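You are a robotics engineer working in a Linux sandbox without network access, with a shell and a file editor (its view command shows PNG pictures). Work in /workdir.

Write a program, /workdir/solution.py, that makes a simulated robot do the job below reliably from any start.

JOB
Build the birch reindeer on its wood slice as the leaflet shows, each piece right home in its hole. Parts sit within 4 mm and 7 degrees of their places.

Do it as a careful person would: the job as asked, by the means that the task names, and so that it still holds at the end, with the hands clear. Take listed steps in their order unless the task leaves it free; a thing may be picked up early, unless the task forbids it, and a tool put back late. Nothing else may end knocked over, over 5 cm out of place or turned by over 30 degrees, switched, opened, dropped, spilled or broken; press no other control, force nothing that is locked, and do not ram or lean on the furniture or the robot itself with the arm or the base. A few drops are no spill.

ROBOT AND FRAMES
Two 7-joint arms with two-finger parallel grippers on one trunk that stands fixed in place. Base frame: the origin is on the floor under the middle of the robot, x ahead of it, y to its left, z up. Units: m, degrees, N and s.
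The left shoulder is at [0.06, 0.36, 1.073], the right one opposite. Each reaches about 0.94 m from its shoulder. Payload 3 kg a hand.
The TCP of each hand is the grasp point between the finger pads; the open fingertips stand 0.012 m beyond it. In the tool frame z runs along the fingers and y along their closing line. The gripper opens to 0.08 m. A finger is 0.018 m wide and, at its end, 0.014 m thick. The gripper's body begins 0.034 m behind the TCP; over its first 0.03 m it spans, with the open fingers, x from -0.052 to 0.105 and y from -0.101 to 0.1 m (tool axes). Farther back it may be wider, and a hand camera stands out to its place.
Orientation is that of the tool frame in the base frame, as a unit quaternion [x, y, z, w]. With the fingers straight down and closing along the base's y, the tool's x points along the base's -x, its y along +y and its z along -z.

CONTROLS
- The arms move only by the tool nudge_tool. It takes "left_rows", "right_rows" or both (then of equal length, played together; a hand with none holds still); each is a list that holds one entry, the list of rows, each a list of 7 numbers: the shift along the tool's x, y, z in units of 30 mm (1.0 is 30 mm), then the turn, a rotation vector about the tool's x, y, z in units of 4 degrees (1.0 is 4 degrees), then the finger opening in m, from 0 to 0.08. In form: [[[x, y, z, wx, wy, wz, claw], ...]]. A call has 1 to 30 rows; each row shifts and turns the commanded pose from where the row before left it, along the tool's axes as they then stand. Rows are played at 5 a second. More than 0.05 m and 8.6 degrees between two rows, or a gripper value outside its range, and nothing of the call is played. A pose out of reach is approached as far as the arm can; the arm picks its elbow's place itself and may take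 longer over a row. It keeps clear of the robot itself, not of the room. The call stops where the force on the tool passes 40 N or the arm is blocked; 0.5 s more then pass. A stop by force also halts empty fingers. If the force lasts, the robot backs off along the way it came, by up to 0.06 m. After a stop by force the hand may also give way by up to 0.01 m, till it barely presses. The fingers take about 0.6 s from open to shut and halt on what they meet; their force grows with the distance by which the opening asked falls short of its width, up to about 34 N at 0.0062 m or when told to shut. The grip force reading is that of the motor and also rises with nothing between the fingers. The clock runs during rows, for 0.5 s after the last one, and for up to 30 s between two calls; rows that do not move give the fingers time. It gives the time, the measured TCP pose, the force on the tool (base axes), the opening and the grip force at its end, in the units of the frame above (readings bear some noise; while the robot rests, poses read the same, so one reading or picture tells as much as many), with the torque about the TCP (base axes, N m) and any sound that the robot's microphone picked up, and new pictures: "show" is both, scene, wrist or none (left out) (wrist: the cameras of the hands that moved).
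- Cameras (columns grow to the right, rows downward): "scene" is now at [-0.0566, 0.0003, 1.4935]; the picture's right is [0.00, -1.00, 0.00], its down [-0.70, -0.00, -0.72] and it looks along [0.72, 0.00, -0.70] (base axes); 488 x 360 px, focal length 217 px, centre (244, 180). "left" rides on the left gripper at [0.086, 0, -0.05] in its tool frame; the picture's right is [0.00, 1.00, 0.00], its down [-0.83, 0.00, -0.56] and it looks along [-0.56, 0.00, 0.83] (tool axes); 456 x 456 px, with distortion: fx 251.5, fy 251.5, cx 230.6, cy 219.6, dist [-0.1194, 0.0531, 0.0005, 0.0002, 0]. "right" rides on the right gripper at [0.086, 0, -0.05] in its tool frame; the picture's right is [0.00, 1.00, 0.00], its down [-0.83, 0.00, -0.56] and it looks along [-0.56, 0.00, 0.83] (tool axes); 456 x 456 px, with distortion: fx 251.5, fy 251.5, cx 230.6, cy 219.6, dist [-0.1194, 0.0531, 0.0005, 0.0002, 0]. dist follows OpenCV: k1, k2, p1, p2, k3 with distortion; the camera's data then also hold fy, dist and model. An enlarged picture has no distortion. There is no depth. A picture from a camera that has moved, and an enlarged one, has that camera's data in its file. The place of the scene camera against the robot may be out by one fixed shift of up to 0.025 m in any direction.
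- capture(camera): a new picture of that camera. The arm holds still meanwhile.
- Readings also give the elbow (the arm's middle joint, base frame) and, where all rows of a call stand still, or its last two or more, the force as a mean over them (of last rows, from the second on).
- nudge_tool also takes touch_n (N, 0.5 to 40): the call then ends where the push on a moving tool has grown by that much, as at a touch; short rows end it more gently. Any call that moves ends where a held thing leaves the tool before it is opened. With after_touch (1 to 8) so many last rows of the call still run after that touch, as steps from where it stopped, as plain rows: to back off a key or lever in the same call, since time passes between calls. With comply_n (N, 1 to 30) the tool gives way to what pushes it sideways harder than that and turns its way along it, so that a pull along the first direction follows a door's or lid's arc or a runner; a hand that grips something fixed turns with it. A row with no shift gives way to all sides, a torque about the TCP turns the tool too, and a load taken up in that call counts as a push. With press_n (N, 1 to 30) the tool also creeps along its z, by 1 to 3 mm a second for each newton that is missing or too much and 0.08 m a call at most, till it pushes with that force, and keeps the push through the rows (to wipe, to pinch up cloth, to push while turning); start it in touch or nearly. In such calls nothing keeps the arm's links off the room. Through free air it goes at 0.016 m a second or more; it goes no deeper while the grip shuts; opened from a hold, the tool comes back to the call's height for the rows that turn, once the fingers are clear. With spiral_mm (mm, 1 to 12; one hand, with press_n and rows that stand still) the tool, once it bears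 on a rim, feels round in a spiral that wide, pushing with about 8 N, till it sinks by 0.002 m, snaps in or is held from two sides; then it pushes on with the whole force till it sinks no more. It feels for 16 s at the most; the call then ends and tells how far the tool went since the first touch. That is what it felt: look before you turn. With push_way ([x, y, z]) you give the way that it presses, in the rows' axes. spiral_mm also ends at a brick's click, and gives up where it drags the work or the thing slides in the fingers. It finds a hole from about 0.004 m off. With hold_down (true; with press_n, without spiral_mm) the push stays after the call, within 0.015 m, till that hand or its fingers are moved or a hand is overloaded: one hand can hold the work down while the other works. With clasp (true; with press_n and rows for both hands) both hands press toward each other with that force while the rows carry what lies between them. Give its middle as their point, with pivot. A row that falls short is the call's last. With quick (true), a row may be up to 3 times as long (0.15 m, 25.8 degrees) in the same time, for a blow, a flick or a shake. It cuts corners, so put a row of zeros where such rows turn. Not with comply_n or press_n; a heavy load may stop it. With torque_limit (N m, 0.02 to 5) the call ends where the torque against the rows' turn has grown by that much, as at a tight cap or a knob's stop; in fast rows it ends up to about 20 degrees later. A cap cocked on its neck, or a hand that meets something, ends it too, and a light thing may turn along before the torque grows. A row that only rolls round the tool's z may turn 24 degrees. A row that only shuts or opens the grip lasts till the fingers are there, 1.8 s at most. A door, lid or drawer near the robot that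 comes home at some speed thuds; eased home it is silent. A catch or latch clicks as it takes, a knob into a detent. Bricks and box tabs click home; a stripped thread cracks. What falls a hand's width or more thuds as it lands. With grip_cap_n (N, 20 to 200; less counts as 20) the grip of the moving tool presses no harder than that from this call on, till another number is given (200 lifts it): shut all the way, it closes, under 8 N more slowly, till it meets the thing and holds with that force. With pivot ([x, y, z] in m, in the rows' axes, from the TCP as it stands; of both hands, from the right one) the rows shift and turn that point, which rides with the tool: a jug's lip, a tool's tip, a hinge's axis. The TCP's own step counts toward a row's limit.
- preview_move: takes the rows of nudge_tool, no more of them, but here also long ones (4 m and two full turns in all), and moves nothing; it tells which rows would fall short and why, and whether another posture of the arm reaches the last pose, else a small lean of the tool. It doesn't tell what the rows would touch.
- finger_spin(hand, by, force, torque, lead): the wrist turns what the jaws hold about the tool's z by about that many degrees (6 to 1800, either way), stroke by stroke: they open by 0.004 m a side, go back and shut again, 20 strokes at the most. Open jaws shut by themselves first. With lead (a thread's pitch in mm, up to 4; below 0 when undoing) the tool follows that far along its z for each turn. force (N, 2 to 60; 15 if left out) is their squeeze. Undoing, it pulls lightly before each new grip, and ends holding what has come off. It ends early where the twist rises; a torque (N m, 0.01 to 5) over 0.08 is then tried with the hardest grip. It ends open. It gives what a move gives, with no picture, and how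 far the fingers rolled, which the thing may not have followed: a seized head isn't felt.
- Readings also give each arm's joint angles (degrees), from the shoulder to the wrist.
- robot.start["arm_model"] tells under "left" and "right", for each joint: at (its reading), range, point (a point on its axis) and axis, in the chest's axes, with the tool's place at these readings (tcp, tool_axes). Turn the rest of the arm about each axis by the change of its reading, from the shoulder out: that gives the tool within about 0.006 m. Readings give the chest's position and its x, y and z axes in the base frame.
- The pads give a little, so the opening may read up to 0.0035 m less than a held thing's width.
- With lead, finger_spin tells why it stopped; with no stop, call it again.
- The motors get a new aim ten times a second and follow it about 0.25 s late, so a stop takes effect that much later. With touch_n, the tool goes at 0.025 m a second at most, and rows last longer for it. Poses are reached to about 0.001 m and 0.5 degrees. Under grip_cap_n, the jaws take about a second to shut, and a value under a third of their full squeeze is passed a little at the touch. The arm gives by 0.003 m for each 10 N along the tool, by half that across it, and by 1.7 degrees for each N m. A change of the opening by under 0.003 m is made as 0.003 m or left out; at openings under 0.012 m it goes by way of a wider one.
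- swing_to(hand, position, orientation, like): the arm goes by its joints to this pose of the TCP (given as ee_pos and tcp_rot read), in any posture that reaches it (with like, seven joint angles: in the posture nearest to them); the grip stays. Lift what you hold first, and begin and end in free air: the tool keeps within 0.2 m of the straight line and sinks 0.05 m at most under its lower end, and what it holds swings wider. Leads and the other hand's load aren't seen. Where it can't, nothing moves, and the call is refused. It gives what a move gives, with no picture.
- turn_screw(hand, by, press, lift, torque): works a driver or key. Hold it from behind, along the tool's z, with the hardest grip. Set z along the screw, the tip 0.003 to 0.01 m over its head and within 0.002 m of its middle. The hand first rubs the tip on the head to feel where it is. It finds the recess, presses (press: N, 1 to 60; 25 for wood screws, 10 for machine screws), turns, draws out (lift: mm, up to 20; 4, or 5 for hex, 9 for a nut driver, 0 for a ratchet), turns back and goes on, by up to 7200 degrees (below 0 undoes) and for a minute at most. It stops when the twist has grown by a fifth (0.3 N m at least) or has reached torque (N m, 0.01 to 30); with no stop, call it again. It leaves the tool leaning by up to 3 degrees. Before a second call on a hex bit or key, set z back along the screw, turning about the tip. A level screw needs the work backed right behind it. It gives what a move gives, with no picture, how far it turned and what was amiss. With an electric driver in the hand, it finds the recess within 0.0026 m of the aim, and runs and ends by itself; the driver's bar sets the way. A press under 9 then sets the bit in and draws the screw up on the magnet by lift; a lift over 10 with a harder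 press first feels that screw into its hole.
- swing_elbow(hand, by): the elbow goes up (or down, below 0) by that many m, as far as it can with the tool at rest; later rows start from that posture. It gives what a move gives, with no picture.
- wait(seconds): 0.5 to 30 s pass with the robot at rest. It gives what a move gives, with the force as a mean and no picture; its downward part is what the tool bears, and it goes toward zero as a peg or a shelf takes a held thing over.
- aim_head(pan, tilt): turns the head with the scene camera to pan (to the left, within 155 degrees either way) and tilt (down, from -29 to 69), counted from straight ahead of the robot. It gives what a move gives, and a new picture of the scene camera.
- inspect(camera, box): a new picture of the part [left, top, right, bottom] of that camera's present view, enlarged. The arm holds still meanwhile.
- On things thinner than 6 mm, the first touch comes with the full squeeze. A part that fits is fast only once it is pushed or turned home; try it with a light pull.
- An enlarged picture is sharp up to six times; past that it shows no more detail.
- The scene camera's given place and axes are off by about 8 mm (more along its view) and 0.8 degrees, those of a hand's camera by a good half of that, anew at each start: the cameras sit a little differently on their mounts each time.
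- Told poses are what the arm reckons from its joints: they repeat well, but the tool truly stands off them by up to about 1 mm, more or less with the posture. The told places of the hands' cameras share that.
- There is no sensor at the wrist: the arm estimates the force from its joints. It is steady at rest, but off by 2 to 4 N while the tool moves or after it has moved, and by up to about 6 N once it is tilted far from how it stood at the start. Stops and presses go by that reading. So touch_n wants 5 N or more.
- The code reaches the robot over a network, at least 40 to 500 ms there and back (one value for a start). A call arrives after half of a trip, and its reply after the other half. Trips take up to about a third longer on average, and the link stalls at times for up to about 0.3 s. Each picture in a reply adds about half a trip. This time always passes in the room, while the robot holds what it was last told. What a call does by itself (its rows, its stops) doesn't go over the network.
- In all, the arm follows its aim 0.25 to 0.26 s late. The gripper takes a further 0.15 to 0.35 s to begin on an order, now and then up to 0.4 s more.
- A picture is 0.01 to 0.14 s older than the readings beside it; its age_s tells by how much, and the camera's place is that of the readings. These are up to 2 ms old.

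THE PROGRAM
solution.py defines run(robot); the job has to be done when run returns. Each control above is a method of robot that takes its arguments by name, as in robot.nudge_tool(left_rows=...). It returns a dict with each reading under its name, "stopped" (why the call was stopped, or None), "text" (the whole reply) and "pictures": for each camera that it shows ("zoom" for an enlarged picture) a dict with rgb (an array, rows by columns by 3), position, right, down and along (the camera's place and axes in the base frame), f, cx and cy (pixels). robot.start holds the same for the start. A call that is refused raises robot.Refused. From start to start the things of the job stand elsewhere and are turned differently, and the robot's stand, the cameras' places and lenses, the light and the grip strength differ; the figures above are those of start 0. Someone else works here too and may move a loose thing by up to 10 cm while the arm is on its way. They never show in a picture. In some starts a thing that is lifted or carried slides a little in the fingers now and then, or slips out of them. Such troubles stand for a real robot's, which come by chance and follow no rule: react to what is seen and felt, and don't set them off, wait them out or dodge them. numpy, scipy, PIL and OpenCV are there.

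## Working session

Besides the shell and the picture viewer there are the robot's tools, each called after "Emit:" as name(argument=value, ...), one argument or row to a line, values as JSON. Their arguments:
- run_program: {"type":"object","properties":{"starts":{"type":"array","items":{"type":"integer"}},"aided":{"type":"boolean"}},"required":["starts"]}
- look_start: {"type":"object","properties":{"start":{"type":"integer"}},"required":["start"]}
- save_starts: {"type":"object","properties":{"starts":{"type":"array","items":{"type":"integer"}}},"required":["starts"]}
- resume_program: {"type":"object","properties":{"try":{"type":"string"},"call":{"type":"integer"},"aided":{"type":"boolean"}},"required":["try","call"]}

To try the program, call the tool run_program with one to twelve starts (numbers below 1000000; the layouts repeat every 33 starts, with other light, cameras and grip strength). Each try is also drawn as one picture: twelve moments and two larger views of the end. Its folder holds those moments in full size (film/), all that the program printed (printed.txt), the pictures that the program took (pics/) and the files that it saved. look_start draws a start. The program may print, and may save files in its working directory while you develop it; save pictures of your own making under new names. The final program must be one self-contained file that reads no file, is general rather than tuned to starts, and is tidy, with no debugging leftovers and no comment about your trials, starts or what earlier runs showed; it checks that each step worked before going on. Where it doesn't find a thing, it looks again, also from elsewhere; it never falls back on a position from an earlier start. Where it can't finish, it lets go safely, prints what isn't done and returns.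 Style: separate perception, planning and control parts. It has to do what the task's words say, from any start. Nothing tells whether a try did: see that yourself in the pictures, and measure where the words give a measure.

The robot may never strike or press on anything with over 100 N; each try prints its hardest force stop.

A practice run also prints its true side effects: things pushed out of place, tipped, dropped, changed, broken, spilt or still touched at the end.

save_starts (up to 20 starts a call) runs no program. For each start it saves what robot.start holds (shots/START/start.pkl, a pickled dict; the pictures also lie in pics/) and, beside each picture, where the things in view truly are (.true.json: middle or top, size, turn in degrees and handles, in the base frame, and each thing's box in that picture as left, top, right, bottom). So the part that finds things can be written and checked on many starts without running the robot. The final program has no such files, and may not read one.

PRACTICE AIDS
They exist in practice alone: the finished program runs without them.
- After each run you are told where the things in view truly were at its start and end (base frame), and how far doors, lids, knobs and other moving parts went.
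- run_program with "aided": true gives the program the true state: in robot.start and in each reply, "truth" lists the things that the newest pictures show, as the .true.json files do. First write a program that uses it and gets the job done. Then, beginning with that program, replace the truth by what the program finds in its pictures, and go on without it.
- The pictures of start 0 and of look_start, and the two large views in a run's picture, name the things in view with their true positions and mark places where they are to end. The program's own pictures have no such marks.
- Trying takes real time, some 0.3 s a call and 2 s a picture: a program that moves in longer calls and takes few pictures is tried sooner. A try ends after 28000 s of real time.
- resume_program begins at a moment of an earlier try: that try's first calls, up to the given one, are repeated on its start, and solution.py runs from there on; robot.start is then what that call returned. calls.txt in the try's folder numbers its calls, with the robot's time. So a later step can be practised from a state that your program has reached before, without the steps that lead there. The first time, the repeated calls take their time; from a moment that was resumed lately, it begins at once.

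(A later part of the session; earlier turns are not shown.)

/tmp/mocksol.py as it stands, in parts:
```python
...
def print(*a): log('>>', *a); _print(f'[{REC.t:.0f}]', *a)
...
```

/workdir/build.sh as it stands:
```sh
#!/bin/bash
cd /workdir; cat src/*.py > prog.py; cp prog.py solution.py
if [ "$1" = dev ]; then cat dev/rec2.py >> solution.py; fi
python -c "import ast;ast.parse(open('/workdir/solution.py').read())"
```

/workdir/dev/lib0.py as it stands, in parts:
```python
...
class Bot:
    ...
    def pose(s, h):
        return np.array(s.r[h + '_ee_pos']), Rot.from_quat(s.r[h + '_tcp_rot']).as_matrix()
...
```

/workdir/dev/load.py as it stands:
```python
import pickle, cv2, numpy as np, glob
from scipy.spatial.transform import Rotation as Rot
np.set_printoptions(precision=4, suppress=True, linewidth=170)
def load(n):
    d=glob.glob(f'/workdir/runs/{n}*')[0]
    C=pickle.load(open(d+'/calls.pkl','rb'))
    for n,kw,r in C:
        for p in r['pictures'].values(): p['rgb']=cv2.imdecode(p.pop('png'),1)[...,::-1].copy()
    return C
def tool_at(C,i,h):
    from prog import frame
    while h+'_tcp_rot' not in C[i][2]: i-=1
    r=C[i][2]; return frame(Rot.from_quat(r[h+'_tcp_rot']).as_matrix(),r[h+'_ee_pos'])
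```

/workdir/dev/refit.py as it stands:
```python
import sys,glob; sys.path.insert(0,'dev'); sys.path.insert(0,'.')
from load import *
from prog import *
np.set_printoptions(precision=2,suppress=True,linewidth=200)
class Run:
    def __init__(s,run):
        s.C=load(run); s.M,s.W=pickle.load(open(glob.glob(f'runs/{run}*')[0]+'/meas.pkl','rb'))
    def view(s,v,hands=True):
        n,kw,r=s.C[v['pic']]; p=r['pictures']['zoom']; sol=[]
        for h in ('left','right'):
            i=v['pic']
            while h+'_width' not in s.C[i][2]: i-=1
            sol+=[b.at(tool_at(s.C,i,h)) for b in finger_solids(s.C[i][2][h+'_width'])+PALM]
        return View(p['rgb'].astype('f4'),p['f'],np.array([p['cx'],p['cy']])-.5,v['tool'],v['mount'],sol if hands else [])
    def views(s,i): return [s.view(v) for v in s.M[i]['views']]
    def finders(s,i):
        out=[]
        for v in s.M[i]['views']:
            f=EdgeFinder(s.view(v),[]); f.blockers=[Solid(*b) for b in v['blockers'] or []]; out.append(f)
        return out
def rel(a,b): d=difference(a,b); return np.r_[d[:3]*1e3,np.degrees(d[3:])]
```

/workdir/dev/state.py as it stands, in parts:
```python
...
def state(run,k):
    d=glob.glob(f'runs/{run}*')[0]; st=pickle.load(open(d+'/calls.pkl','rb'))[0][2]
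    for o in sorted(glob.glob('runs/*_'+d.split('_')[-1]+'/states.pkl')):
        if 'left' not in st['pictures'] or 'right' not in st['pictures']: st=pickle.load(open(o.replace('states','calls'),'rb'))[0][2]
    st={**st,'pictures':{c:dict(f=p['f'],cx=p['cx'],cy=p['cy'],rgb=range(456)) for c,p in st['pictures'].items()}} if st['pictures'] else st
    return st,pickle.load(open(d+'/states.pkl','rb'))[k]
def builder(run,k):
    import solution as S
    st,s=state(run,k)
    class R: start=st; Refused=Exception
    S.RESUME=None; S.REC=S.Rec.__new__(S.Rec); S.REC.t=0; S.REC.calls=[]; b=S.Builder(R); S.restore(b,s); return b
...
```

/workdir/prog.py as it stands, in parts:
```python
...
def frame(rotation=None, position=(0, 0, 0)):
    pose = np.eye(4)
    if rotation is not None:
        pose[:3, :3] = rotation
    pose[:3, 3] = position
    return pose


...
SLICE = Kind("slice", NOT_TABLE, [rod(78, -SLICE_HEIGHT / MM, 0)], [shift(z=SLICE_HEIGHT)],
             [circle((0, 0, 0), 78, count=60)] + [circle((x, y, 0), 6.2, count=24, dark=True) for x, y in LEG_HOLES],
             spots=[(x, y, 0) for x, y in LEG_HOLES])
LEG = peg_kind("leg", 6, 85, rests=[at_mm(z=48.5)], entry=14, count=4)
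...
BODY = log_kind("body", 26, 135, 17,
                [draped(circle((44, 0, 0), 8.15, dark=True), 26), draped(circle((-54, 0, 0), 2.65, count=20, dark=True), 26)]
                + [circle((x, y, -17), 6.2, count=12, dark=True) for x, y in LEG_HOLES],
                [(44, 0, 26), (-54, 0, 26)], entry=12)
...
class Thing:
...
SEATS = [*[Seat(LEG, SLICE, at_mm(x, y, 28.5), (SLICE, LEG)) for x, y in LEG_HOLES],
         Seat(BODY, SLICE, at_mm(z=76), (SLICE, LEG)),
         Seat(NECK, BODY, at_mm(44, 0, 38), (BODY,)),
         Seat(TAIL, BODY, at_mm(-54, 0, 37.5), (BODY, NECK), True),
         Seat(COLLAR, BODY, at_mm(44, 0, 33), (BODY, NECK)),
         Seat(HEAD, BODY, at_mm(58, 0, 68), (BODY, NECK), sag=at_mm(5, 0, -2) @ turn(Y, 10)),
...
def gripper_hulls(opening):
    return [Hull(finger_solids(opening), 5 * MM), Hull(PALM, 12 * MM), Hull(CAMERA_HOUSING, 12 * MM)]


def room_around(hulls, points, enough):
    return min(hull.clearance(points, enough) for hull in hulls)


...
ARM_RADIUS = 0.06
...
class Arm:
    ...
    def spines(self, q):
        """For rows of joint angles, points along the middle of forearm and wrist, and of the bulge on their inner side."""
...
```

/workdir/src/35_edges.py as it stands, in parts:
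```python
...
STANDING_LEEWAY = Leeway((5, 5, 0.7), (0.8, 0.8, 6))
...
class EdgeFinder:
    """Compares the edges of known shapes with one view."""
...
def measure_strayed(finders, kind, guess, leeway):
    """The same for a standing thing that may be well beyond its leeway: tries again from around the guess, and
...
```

```bash
cd /workdir; cat dev/rec2.py | head -120; ls runs/043_start204 runs/043_start204/film | head -40
```

```text
# ---- development only ----
import pickle, time, traceback, sys
np.set_printoptions(precision=2, suppress=True, linewidth=200)
class Rec:
    def __init__(s, robot):
        s._r = robot; s.start = robot.start; s.Refused = robot.Refused; s.calls = [('start', {}, s._slim(robot.start))]; s.t = 0; s.pics = 0; s.truth = []
    def _slim(s, r):
        o = {k: v for k, v in r.items() if k not in ('pictures',)}
        o['pictures'] = {c: {**{k: v for k, v in p.items() if k != 'rgb'}, 'png': cv2.imencode('.jpg', p['rgb'][..., ::-1], [cv2.IMWRITE_JPEG_QUALITY, 97, cv2.IMWRITE_JPEG_SAMPLING_FACTOR, cv2.IMWRITE_JPEG_SAMPLING_FACTOR_444])[1]} for c, p in (r.get('pictures') or {}).items()}
        return o
    def __getattr__(s, n):
        f = getattr(s._r, n)
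        def g(**kw):
            r = f(**kw); s.calls.append((n, kw, s._slim(r))); s.t = r.get('t', s.t); s.pics += n == 'inspect'
            if r.get('truth'): s.truth = r['truth']
            extra = [l for l in r['text'].split('\n') if any(w in l for w in ('stopped', 'sound', 'heard', 'reach', 'thud', 'click', 'block', 'clear of'))]
            if extra: log('   !!', len(s.calls) - 1, [l[:200] for l in extra])
            return r
        return g
REC = None; LOG = []; MEAS = []
def log(*a): LOG.append(f'{REC.t:6.1f} ' + ' '.join(str(x) for x in a))
_print = print
def print(*a): log('>>', *a); _print(f'[{REC.t:.0f}]', *a)
def _wrap(owner, name, fmt):
    f = owner[name] if isinstance(owner, dict) else getattr(owner, name)
    def g(*a, **k):
        t0 = time.process_time(); r = f(*a, **k); m = fmt(r, *a, **k)
        if m: log(name, m, f'({time.process_time() - t0:.1f}s)' if time.process_time() - t0 > 1.5 else '')
        return r
    owner.__setitem__(name, g) if isinstance(owner, dict) else setattr(owner, name, g)
def _lw(l): return next((n[:-7] for n, v in globals().items() if n.endswith('_LEEWAY') and v.shifts == l.shifts and v.turns == l.turns), '?')
QUIET = [0]
def _m(r, finders, kind, guess, leeway):
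    if sys._getframe(2).f_code.co_name in ('measure_turned', '<listcomp>') and sys._getframe(2).f_locals.get('seen') is not None and r.support < sys._getframe(2).f_locals['seen'].support + 0.05 and 'axis' in sys._getframe(2).f_locals: return
    d = np.r_[(r.pose[:3, 3] - guess[:3, 3]) @ leeway.axes / MM, np.degrees(Rotation.from_matrix(r.pose[:3, :3] @ guess[:3, :3].T).as_rotvec()) @ leeway.axes]
    MEAS.append(dict(t=REC.t, name=kind.name, lw=_lw(leeway), guess=guess, pose=r.pose, support=r.support, axes=leeway.axes, kind=kind.name if kind in KINDS else [kind.solids, kind.edges, kind.rounded] and None,
                     views=[dict(pic=f.view.pic if hasattr(f.view, 'pic') else PICS.get(id(f.view.image)), tool=f.view.tool, mount=f.view.mount, dots=f.view.project(f.visible_edge(kind, r.pose)[:, 0])[0].astype('f4'),
                                 blockers=[(b.low, b.high, b.pose, b.round_axes, b.radius) for b in f.blockers] if kind in KINDS else None) for f in finders]))
    return f'#{len(MEAS) - 1} {kind.name} {_lw(leeway)} x{len(finders)} sup {r.support:.2f} n{r.samples} d {d[:3].round(1)} {d[3:].round(1)}'
PICS = {}; KEEP = []
def _p(r, *a): PICS[id(r.image)] = len(REC.calls) - 1
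G = globals()
_wrap(G, 'measure', _m); _wrap(Rig, 'picture', _p)
_wrap(G, 'calibrate', lambda r, *a: f'{(difference(CAMERA_MOUNT, r[0]) * np.r_[[1e3] * 3, [57.3] * 3])} slice {r[1][:3, 3] * 1e3} {heading(r[1][:3, 0]):.1f} rms {r[2] * 1e3:.2f}')
def _tr(t): return 'NONE' if not np.isfinite(t.cost) else f"{t.hand.name} {t.cost:.1f} tilt {angle_between(t.tool[:3, 2], -Z):.0f} grip {t.grip.pose[:3, 3] * 1e3} " + 'P' * len(t.passes) + ('SR'[t.grip.rough] if t.stopover is not None else '') + ('' if t.push is None else f' push {t.push * 1e3}')
_wrap(G, 'plan_fetch', lambda r, w, seat: f'{seat.kind.name} {_tr(r[1])}')
_wrap(G, 'plan_facing', lambda r, w: f'{heading(r[0][:3, 0]):.0f} {[t.kind.name for t in r[1]]}')
_wrap(G, 'plan_rescue', lambda r, w, part: f'{part.kind.name} {_tr(r)}')
_wrap(Builder, 'line_up', lambda r, b, h, seat: ('NO WITNESS' if r is None else f'arm err {(r * 1e3).round(1)}') + f' tip {h.load.tip * 1e3} mouth {b.world.place_of(seat).mouth * 1e3}')
_wrap(Builder, 'side_views', lambda r, b, h, *a: f'eye-tip {[((v.eye - h.held.tip) * 1e3).round() for v in r]}')
_wrap(G, 'plan_peek', lambda r, w, h, seat, gate: f'{(r - gate)[:3, 3] * 1e3} tilt {angle_between(r[:3, 2], -Z):.0f}')
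_wrap(G, 'plan_review', lambda r, w, h: f'{[((t @ CAMERA_MOUNT)[:3, 3] - w.slice.position).round(2) for t in r]}')
_wrap(Survey, 'find', lambda r, s, *a: ' '.join(f'{t.kind.name}{(t.position * 1e3).round().astype(int)}{heading(t.pose[:3, 0]):.0f}' + ('' if t.pose[2, 2] > 0.99 else '!') for t in r))
GOAL = [None, None]
def _s(r, rig, hand, goal, point, *a, **k): GOAL[:] = goal, point; return f'miss {(apply(hand.tool @ inverse(goal), point) - point) * 1e3} {gap(goal, hand.tool)[1]:.2f}'
_wrap(Rig, 'home_in', _s)
def _g(r, rig, hand, goal, stride, *a, **k):
    if stride < 1.4 * MM: return f'at {((apply(hand.tool @ inverse(GOAL[0]), GOAL[1]) - GOAL[1]) * 1e3).round(1)} lag {((hand.tool - rig.aim[hand])[:3, 3] * 1e3).round(1)} F {REC.calls[-1][2][hand.name + "_ft_force"]} w {hand.opening * 1e3:.1f}'
_wrap(Rig, 'glide', _g)
_wrap(Builder, 'take', lambda r, b, hand, *a: f'width {hand.opening * 1e3:.1f}')
_wrap(Builder, 'check', lambda r, b, seat, v: f'{seat.kind.name} ' + ('GONE' if r is None else f'proud {r[0] * 1e3:.1f} twist {r[1]:.1f}'))
_wrap(Builder, 'slide_in', lambda r, *a: str(r))
_wrap(Builder, 'has_entered', lambda r, b, hand, seat, *a: f'{r} {(hand.held.tip - b.world.place_of(seat).mouth) @ b.world.place_of(seat).pose[:3, :3] * 1e3}')
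WORLDS = []
def _w(r, b, *a):
    w = b.world; WORLDS.append(dict(t=REC.t, table=w.table, clutter=w.clutter.astype('f4'), things=[(t.kind.name, t.pose) for t in w.things()], mounts=[h.mount for h in w.hands]))
_wrap(Builder, 'find_parts', _w)
STATES = []
def _t(t): return t and (t.kind.name, t.pose)
def snapshot(b, why):
    w = b.world
    STATES.append(dict(why=why, t=REC.t, call=len(REC.calls) - 1, table=w.table, extent=w.extent, slice=_t(w.slice), built={SEATS.index(s): _t(t) for s, t in w.built.items()}, loose=[_t(t) for t in w.loose], clutter=w.clutter, foreign=w.foreign, refuted=[_t(t) for t in w.refuted], shunned=list(w.shunned),
                       hands=[dict(tool=h.tool, joints=h.joints, opening=h.opening, mount=h.mount, load=_t(h.load), origin=_t(h.origin), aim=b.rig.aim[h], claw=b.rig.claw[h]) for h in w.hands]))
def restore(b, s):
    K = {k.name: k for k in KINDS}; T = lambda t: t and Thing(K[t[0]], t[1]); w = b.world
    w.table, w.slice, w.built, w.loose, w.clutter, w.foreign = s['table'], T(s['slice']), {SEATS[i]: T(t) for i, t in s['built'].items()}, [T(t) for t in s['loose']], s['clutter'], s['foreign']
    for h, d in zip(w.hands, s['hands']):
        h.tool, h.joints, h.opening, h.mount, h.load, h.origin, b.rig.aim[h], b.rig.claw[h] = d['tool'], d['joints'], d['opening'], d['mount'], T(d['load']), T(d['origin']), d['aim'], d['claw']
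    f = np.concatenate([t.points[:, :2] for t in w.things()]); w.extent = s.get('extent', np.array([f.min(0), f.max(0)]))
    b.prepared = True; w.refuted = [T(t) for t in s.get('refuted', [])]; w.shunned = s.get('shunned', [])
def _before(name):
    f = getattr(Builder, name)
    def g(b, *a):
        why = name + ''.join(' ' + x.kind.name for x in a if isinstance(x, Seat)); snapshot(b, why); log(f'-- S{len(STATES) - 1} call {len(REC.calls) - 1}', why); return f(b, *a)
    setattr(Builder, name, g)
for _n in ('add', 'lay_out', 'put_in', 'approve', 'take_stock', 'pass_on', 'put_down', 'correct'): _before(_n)
RESUME = None
_init = Builder.__init__
def _i(b, robot):
    if RESUME: robot.start = {**RESUME[0], **{k: v for k, v in robot.start.items() if k != 'pictures'}}
    _init(b, robot)
    if RESUME: restore(b, RESUME[1])
Builder.__init__ = _i
_run = run
def run(robot):
    global REC
    REC = Rec(robot); t0 = time.time()
    try: _run(REC)
    except Exception: print(traceback.format_exc()[-1500:])
    finally:
        _print(f'real {time.time() - t0:.0f}s cpu {time.process_time():.0f}s calls {len(REC.calls)} pics {REC.pics}')
        open('log.txt', 'w').write('\n'.join(LOG)); pickle.dump(REC.calls, open('calls.pkl', 'wb')); pickle.dump((MEAS, WORLDS), open('meas.pkl', 'wb')); pickle.dump(STATES, open('states.pkl', 'wb'))
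runs/043_start204:
calls.pkl
calls.txt
film
film.png
log.txt
meas.pkl
pics
printed.txt
solution.py
states.pkl

runs/043_start204/film:
00_0s.png
01_53s.png
02_109s.png
03_224s.png
04_351s.png
05_552s.png
06_803s.png
07_1009s.png
08_1270s.png
09_1650s.png
10_2030s.png
11_2470s.png
```

View /workdir/runs/043_start204/film.png

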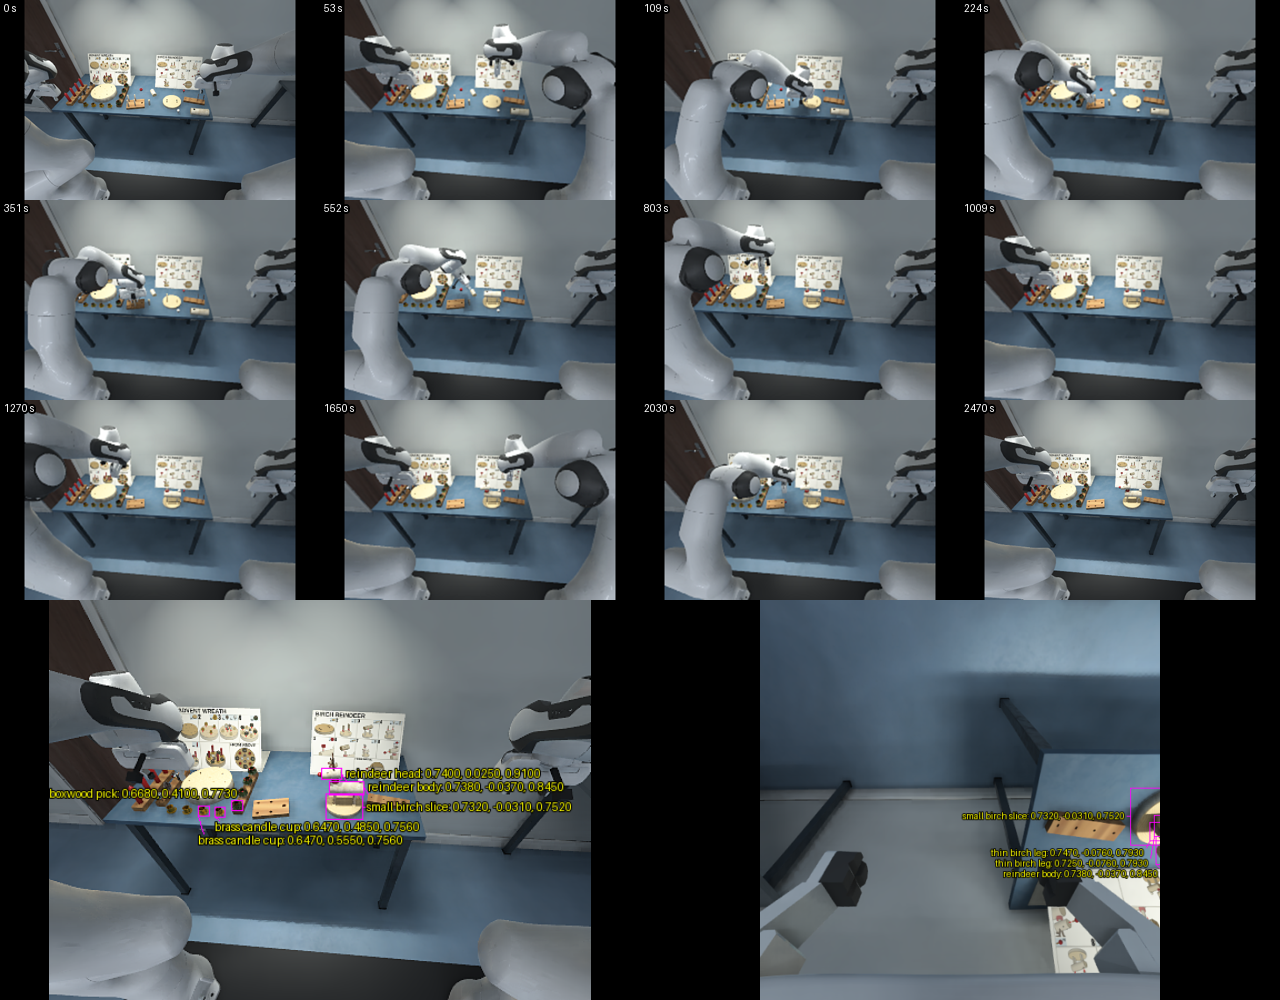

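```bash
cd /workdir; export OMP_NUM_THREADS=1; ./build.sh dev; cat > /tmp/rack.py <<'EOF'
import sys,time; sys.path.insert(0,'/workdir/dev')
from refit import *
for run in sys.argv[1:]:
    try: R=Run(run)
    except Exception as e: print(run,'--',e); continue
    out=[]
    for i,m in enumerate(R.M):
        if m['name']=='body' and m['lw']=='SEATED' and len(m['views'])==2 and R.M[i-1]['name']=='leg':
            V=R.views(i); body=Thing(BODY,m['pose']); legs=[Thing(LEG,R.M[j]['pose']) for j in range(i-4,i) if R.M[j]['name']=='leg']
            guess=R.M[max(j for j in range(i) if R.M[j]['name']=='slice')]['guess']
            F=[EdgeFinder(v,body.solids+[s for l in legs for s in l.solids]) for v in V]
            s=measure_strayed(F,SLICE,guess,STANDING_LEEWAY)
            d=rel(s.pose@SEATS[4].pose,body.pose); out.append(f'#{i}[{d[0]:.1f} {d[1]:.1f} yaw {d[5]:.1f} s{s.support:.2f}]')
    print(run,*out[-4:],flush=True)
EOF
python /tmp/rack.py 043_start204 044_start204 $(ls runs | grep -E '^04[01]_') 2>&1 | cut -c1-200; grep -n "def measure_strayed" -A22 src/35_edges.py
```

```text
043_start204 #24[-1.4 0.9 yaw -0.0 s0.73] #53[-5.4 -5.1 yaw 0.1 s0.74] #78[-5.5 -5.1 yaw 0.5 s0.71] #92[-5.6 -5.5 yaw 0.4 s0.77]
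044_start204 #48[-0.7 0.7 yaw 0.4 s0.70]
040_start151 #75[-0.3 0.5 yaw -0.1 s0.81] #130[0.3 -0.3 yaw 0.0 s0.72]
040_start153 #64[0.0 -0.0 yaw -0.0 s0.83] #94[0.1 0.1 yaw 0.1 s0.86] #109[0.1 0.6 yaw 1.2 s0.81] #203[0.2 0.1 yaw -2.1 s0.81]
040_start154 #190[0.8 -0.5 yaw -0.2 s0.84] #216[0.5 -0.7 yaw 3.5 s0.82] #269[1.0 -0.2 yaw 2.0 s0.91] #283[0.9 0.1 yaw 1.4 s0.83]
040_start155 #99[1.5 -0.0 yaw -0.6 s0.82] #150[1.2 0.1 yaw 0.9 s0.70] #164[1.5 1.1 yaw 1.3 s0.74]
040_start157 #184[1.3 -0.6 yaw -1.6 s0.79]
040_start162 #155[1.4 -0.5 yaw 2.9 s0.69]
040_start163 #130[0.8 0.2 yaw -0.3 s0.72]
041_start198 #121[1.0 -0.6 yaw -1.6 s0.82]
041_start199 #112[0.9 -0.4 yaw 1.4 s0.72] #169[1.0 -1.1 yaw 1.2 s0.71]
041_start200 #141[0.8 -0.1 yaw -1.1 s0.67]
041_start201 #144[-0.3 -0.7 yaw 0.7 s0.77]
041_start202 #178[1.3 -0.7 yaw -0.1 s0.77]
041_start203 #168[1.5 0.6 yaw 0.2 s0.82] #182[0.9 0.6 yaw 0.1 s0.82] #195[0.4 -0.6 yaw -0.2 s0.81] #209[1.1 0.5 yaw -0.6 s0.81]
041_start204 #351[-0.7 0.6 yaw 0.0 s0.76] #365[-1.3 1.2 yaw 2.4 s0.91] #380[-0.5 0.8 yaw 0.3 s0.79] #400[-1.2 0.9 yaw 2.3 s0.90]
041_start205 #214[0.7 0.2 yaw -0.3 s0.82]
041_start206 #66[-0.3 0.2 yaw 0.8 s0.80] #169[-0.4 -0.0 yaw 0.0 s0.83]
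041_start207 #119[-0.3 -0.3 yaw -0.3 s0.82]
240:def measure_strayed(finders, kind, guess, leeway):
241-    """The same for a standing thing that may be well beyond its leeway: tries again from around the guess, and
242-    in turn from the best place so far with another heading."""
243-    seen = measure(finders, kind, guess, leeway)
244-    steps = np.random.default_rng(0).normal(size=(16, 6)) * leeway.sigma * (1.5, 1.5, 1.5, 0, 0, 2.5)
245-    for k, start in enumerate(nudged(guess, steps)):
246-        if seen.support < 0.7:
247-            start = start if k % 2 else frame(start[:3, :3], seen.pose[:3, 3])
248-            seen = max(seen, measure(finders, kind, start, leeway), key=lambda s: s.support)
249-    return seen
250-
251-
252-def pin_pose(finders, kind, guess, ground):
253-    """Finds a pin's ball near a guess, and then the way that its shank points, which has to suit the ball's height."""
254-    head = kind.solids[:1]
255-    centre = measure(finders, Kind(kind.name, kind.colour, head, [], rounded=head, spins=True), guess, FALLEN_LEEWAY).pose[:3, 3]
256-
257-    def merit(rest, handicap=0):
258-        pose = frame(rest[:3, :3], centre)
259-        seen = fit(finders, kind, pose, pose, SHANK_LEEWAY)
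260-        return seen.evidence - handicap - 30 * ramp(abs(centre[2] - ground - rest[2, 3]), 4 * MM, 10 * MM), seen.pose
261-
262-    on_tip, on_ball, lying = kind.rests
```

```bash
cd /workdir; sed -n '1,60p' runs/044_start204/log.txt | cut -c1-150 | grep -v -E "leg SEATED|check leg"; sed -n '32,58p;85,112p' runs/043_start204/log.txt | grep -E "slice|body|leg S" | cut -c1-150
```

```text
   0.0 -- S0 call 0 add nose
   0.0 plan_rescue nose left 19.7 tilt 0 grip [ 5.83  0.87 -2.65] R (2.3s)
   0.0 plan_fetch nose left 19.7 tilt 0 grip [ 5.83  0.87 -2.65] R (7.7s)
1961.7 measure #0 nose FALLEN x2 sup 0.67 n60 d [-0.5  1.3  0.9] [ 0. -0.  0.] 
1961.7 measure #1 nose STANDING x2 sup 0.40 n144 d [ 0.  -0.3  0.5] [-0.1 -0.4  0. ] 
1961.7 measure #2 nose FALLEN x2 sup 0.70 n147 d [0.  0.2 0.2] [ 0. -0.  0.] 
1961.7 plan_rescue nose left 16.5 tilt 0 grip [  0.09   1.03 -32.44] R (2.8s)
1961.7 plan_fetch nose left 16.5 tilt 0 grip [  0.09   1.03 -32.44] R (7.9s)
1983.3 measure #3 nose FALLEN x2 sup 0.60 n59 d [-0.2 -0.2 -0.3] [ 0. -0.  0.] 
1983.3 measure #4 nose STANDING x2 sup 0.47 n138 d [ 0.5  3.4 -0. ] [-0.2 -0.   0. ] 
1983.3 measure #5 nose FALLEN x2 sup 0.70 n147 d [0.  0.2 0.3] [-0.2  0.  -0. ] 
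1996.2 home_in miss [-0.44  0.21 -0.14] 0.20 
1997.5 take width 3.8 
1999.5 -- S1 call 24 put_down
2012.3 side_views eye-tip [array([-130., -215.,   98.])] 
2012.3 measure #6 nose ROLLED x2 sup 0.52 n122 d [-0.5  0.2  1.2] [-1.2  0.3 -0.2] 
2012.3 measure #7 nose SLID x2 sup 0.55 n121 d [-0.4  0.2  1.2] [-0.9  0.5 -0.1] 
2012.3 measure #8 nose SLID x2 sup 0.35 n120 d [-9.7  0.4  1. ] [ 0.5 -1.9 -0.1] 
2012.3 measure #9 nose SLID x2 sup 0.48 n111 d [7.1 0.3 3.8] [ 1.4 12.8  0.5] 
2012.3 measure #10 nose SLID x2 sup 0.03 n107 d [ 0.5  0.  -0.4] [ 0.2  3.7 -0.1] 
2012.3 measure #11 nose SLID x2 sup 0.45 n156 d [15.   0.5  8.5] [2.  2.2 1.5] 
2012.3 measure #12 nose SLID x2 sup 0.00 n100 d [ 0.3 -0.1  0.2] [-0.6 -2.3  0.4] 
2012.3 measure #13 nose SLID x2 sup 0.00 n69 d [10.3  0.  -2.5] [0.6 5.9 0.8] 
2012.3 measure #14 nose SLID x2 sup 0.53 n121 d [-3.2  0.1 -7.4] [-2.2  0.7 -0.3] 
2012.3 measure #15 nose SLID x2 sup 0.47 n120 d [ -6.5   0.3 -15.9] [ 1.5 -2.1  0.2] 
2024.0 home_in miss [0.31 0.36 0.07] 0.32 
2025.3 glide at [ 0.5 -0.2 -0.9] lag [0.7 0.1 2.2] F [-3.8, 0.6, 4.0] w 3.8 
2029.9 plan_rescue nose right 18.2 tilt 18 grip [ 1.65  0.19 -6.31] R (4.1s)
2029.9 plan_fetch nose right 18.2 tilt 18 grip [ 1.65  0.19 -6.31] R (8.8s)
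2060.1 measure #16 nose FALLEN x2 sup 0.68 n96 d [-13.7  13.8   0.9] [-0.  0. -0.] 
2060.1 measure #17 nose STANDING x2 sup 0.69 n160 d [-0.   0.1  0.8] [0.7 0.3 0.2] 
2060.1 plan_fetch nose right 12.2 tilt 19 grip [-5.61  0.    2.81] S (5.0s)
2080.3 measure #18 nose FALLEN x2 sup 0.62 n96 d [ 0.   0.1 -0.2] [-0.  0. -0.] 
2080.3 measure #19 nose STANDING x2 sup 0.73 n164 d [-0.  -0.   0.9] [ 0.9  0.4 -0. ] 
2092.0 home_in miss [ 0.24  0.41 -0.12] 0.07 
2093.3 take width 18.5 
2095.2 -- S2 call 69 put_down
2106.3 side_views eye-tip [array([-229.,  253.,   95.])] 
2106.3 measure #20 nose ROLLED x2 sup 0.56 n122 d [-0.6 -0.2 -0.1] [ 0.1  0.3 -2.4] 
2106.3 measure #21 nose SLID x2 sup 0.56 n122 d [-0.6 -0.1 -0.2] [ 0.1  0.3 -2.4] 
2106.3 measure #22 nose SLID x2 sup 0.55 n123 d [-2.1 -0.1 -0.8] [ -0.  -14.5  -2.4] 
2106.3 measure #23 nose SLID x2 sup 0.56 n122 d [ 0.6 -0.2  0.8] [ 0.1 15.2 -2.4] 
2106.3 measure #24 nose SLID x2 sup 0.53 n123 d [-3.2 -0.1 -1.2] [ -0.2 -27.8  -2.6] 
2106.3 measure #25 nose SLID x2 sup 0.51 n136 d [ 1.7 -0.2  2. ] [ 0.4 17.2 -1.4] 
2106.3 measure #26 nose SLID x2 sup 0.34 n104 d [-5.3 -0.2 -0.6] [-0.2  0.6 -0.2] 
2106.3 measure #27 nose SLID x2 sup 0.46 n131 d [ 2.4 -0.2  3.5] [-0.7 -3.3  0.6] 
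2106.3 measure #28 nose SLID x2 sup 0.56 n122 d [ 2.4 -0.1 -8.6] [ 0.1  0.3 -2.3] 
2106.3 measure #29 nose SLID x2 sup 0.56 n122 d [  5.5  -0.2 -17. ] [ 0.1  0.2 -2.3] 
2117.2 home_in miss [-0.43  0.48 -0.  ] 0.13 
2118.5 glide at [-0.1 -0.  -2.4] lag [ 0.5 -0.3  0.6] F [0.2, -0.6, 0.1] w 18.5 
2122.5 plan_fetch nose left 4.2 tilt 0 grip [-3.58  0.    4.17]  
2146.3 measure #30 nose FALLEN x2 sup 0.58 n96 d [-0.4 -0.3  0.8] [ 0. -0. -0.] 
2146.3 measure #31 nose STANDING x2 sup 0.60 n178 d [ 0.1 -0.1  0.8] [ 0.2  0.2 -0.1] 
2146.3 measure #32 nose FALLEN x2 sup 0.69 n179 d [ 0. -0. -0.] [ 0.3  0.3 -0. ] 
2159.9 home_in miss [-0.44  0.27 -0.03] 0.18 
2161.2 take width 18.4 
2163.1 -- S3 call 105 put_in nose
2163.1 plan_peek [-0.51 13.91 -1.47] tilt 24 
2181.0 side_views eye-tip [array([-172., -189.,   80.]), array([-172., -189.,   80.])] 
2181.0 measure #33 head WOBBLE x1 sup 0.83 n112 d [0.  1.1 0.2] [-0.5  0.8  0.2] 
2111.8 find slice[733 -31 763]80 
2122.5 measure #17 slice GUIDE x1 sup 0.83 n248 d [0.  0.4 0. ] [ 0. -0.  0.] 
2130.0 measure #18 slice GUIDE x1 sup 0.82 n263 d [-0.1 -0.5 -0.4] [ 0.1 -0.1 -0.2] 
2130.0 measure #20 leg SEATED x2 sup 0.88 n50 d [ 0. -0. -0.] [0.1 0.1 0. ] 
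2130.0 measure #21 leg SEATED x2 sup 0.69 n50 d [ 0.1 -0.1  0. ] [-0.4 -0.2  0. ] 
2130.0 measure #22 leg SEATED x2 sup 0.75 n55 d [-0.  -1.7  0. ] [-0.4 -0.   0. ] 
2130.0 measure #23 leg SEATED x2 sup 0.79 n38 d [0. 0. 0.] [-0. -0.  0.] 
2130.0 measure #24 body SEATED x2 sup 0.88 n199 d [-0.  0.  0.] [ 0.1 -0.1  0. ] 
2130.0 check body proud 0.5 twist 0.0 
2283.7 find slice[733 -32 763]70 
2293.5 measure #46 slice GUIDE x1 sup 0.61 n314 d [ 3.9 -5.4 -0.2] [-0.2  0.2 -0.5] 
2300.3 measure #47 slice GUIDE x1 sup 0.54 n271 d [ 1.3 -0.4 -0.3] [ 0.  -0.1  0.3] 
2300.3 measure #49 leg SEATED x2 sup 0.76 n57 d [0.8 0.6 0. ] [ 0.5 -0.   0. ] 
2300.3 measure #50 leg SEATED x2 sup 0.52 n61 d [2.9 3.  1.1] [ 0.9 -2.1 -0. ] 
2300.3 measure #51 leg SEATED x2 sup 0.77 n49 d [-2.   2.   0.5] [1.2 0.8 0. ] 
2300.3 measure #52 leg SEATED x2 sup 0.71 n57 d [3.2 2.5 1.7] [ 3.2 -1.8 -0. ] 
2300.3 measure #53 body SEATED x2 sup 0.88 n231 d [-0.   0.  -0.1] [-0.2  0.1  0.1] 
2300.3 check body proud 0.4 twist 0.1 
```

```bash
cd /workdir; export OMP_NUM_THREADS=1; cat > /tmp/t.py <<'EOF'
import sys; sys.path.insert(0,'/workdir/dev')
from tight import *
from load import load
C=load('043_start204'); b=state.builder('043_start204',2); w=b.world
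deer=np.concatenate([t.points for t in w.reindeer]); tree=cKDTree(deer)
for i in range(88,180):
    n,kw,r=C[i]
    if 'left_ee_pos' not in r or n=='inspect': continue
    hn=kw.get('hand') or ('left' if 'left_rows' in kw else 'right'); h=w.left if hn=='left' else w.right
    T=frame(Rotation.from_quat(r[hn+'_tcp_rot']).as_matrix(),r[hn+'_ee_pos']); q=np.radians(r[hn+'_joint angles'])
    hand=room_around(gripper_hulls(0.08),(deer-T[:3,3])@T[:3,:3],0.2); arm=tree.query(h.arm.spines(q[None])[0])[0].min()-ARM_RADIUS
    F=np.array(r[hn+'_ft_force'])
    if min(hand,arm)<0.06 or np.linalg.norm(F)>6: print(i,round(r['t']),n[:5],hn,(T[:3,3]*1e3).round(),'hand',round(hand*1e3),'arm',round(arm*1e3),'F',F.round(1),np.degrees(q).round())
EOF
python /tmp/t.py | cut -c1-170
```

```text
101 2167 nudge left [712. 187. 815.] hand 67 arm 60 F [-1.4  0.4 -1.3] [ 15.  41.   0.  98.  -3.  40. -64.]
106 2175 nudge left [712. 188. 784.] hand 69 arm 58 F [-2.1 -1.6 -1. ] [ 15.  45.   0.  97.  -4.  38. -63.]
108 2179 swing left [617.  95. 903.] hand 27 arm 58 F [-0.4 -1.3 -0.3] [ 23.  24.   3. 112.  -2.  43. -55.]
109 2181 nudge left [618.  95. 777.] hand 13 arm 38 F [-0.4  0.   0.1] [ 24.  38.   1. 111.  -2.  31. -55.]
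119 2199 nudge left [621.  96. 765.] hand -7 arm 25 F [-1.6 -0.3  2.8] [ 40.  48. -10.  93. -18.  58. -39.]
120 2200 nudge left [621.  96. 766.] hand -8 arm 25 F [-1.9  0.1  2.5] [ 40.  48. -10.  93. -17.  59. -39.]
121 2203 nudge left [624.  67. 818.] hand -18 arm 2 F [-1.4  0.1 -1.8] [ 41.  46. -10.  89. -17.  66. -40.]
122 2206 nudge left [584.  35. 983.] hand 25 arm 103 F [-2.9 -1.2 -1.1] [ 44.  30.  -8.  89. -17.  83. -40.]
124 2211 nudge left [589. 158. 837.] hand 55 arm 118 F [-1.3 -2.4  1.5] [ 13.  29.   1. 115.  37.  51.  46.]
127 2214 swing left [638. 130. 943.] hand 49 arm 120 F [-2.2 -1.2 -3.1] [ 14.  26.   1. 103.  32.  64.  57.]
128 2216 nudge left [637. 130. 807.] hand 23 arm 69 F [-2.1 -0.9  0.2] [ 13.  39.   2. 102.  35.  53.  50.]
130 2221 nudge left [637. 130. 807.] hand 23 arm 68 F [-2.  -1.   0.2] [ 13.  39.   2. 102.  35.  53.  50.]
145 2244 swing left [ 739.   49. 1051.] hand 58 arm 130 F [-1.4 -0.2 -0.1] [  26.   27.    0.   91.  -14.   44. -145.]
146 2246 nudge left [ 739.   50. 1050.] hand 58 arm 130 F [-1.9 -0.5  0.4] [  26.   27.    0.   91.  -14.   44. -145.]
174 2296 swing left [740.  92. 996.] hand 53 arm 98 F [-0.9 -2.   0. ] [ 21.  29.   1.  94.  -2.  42. -79.]
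```

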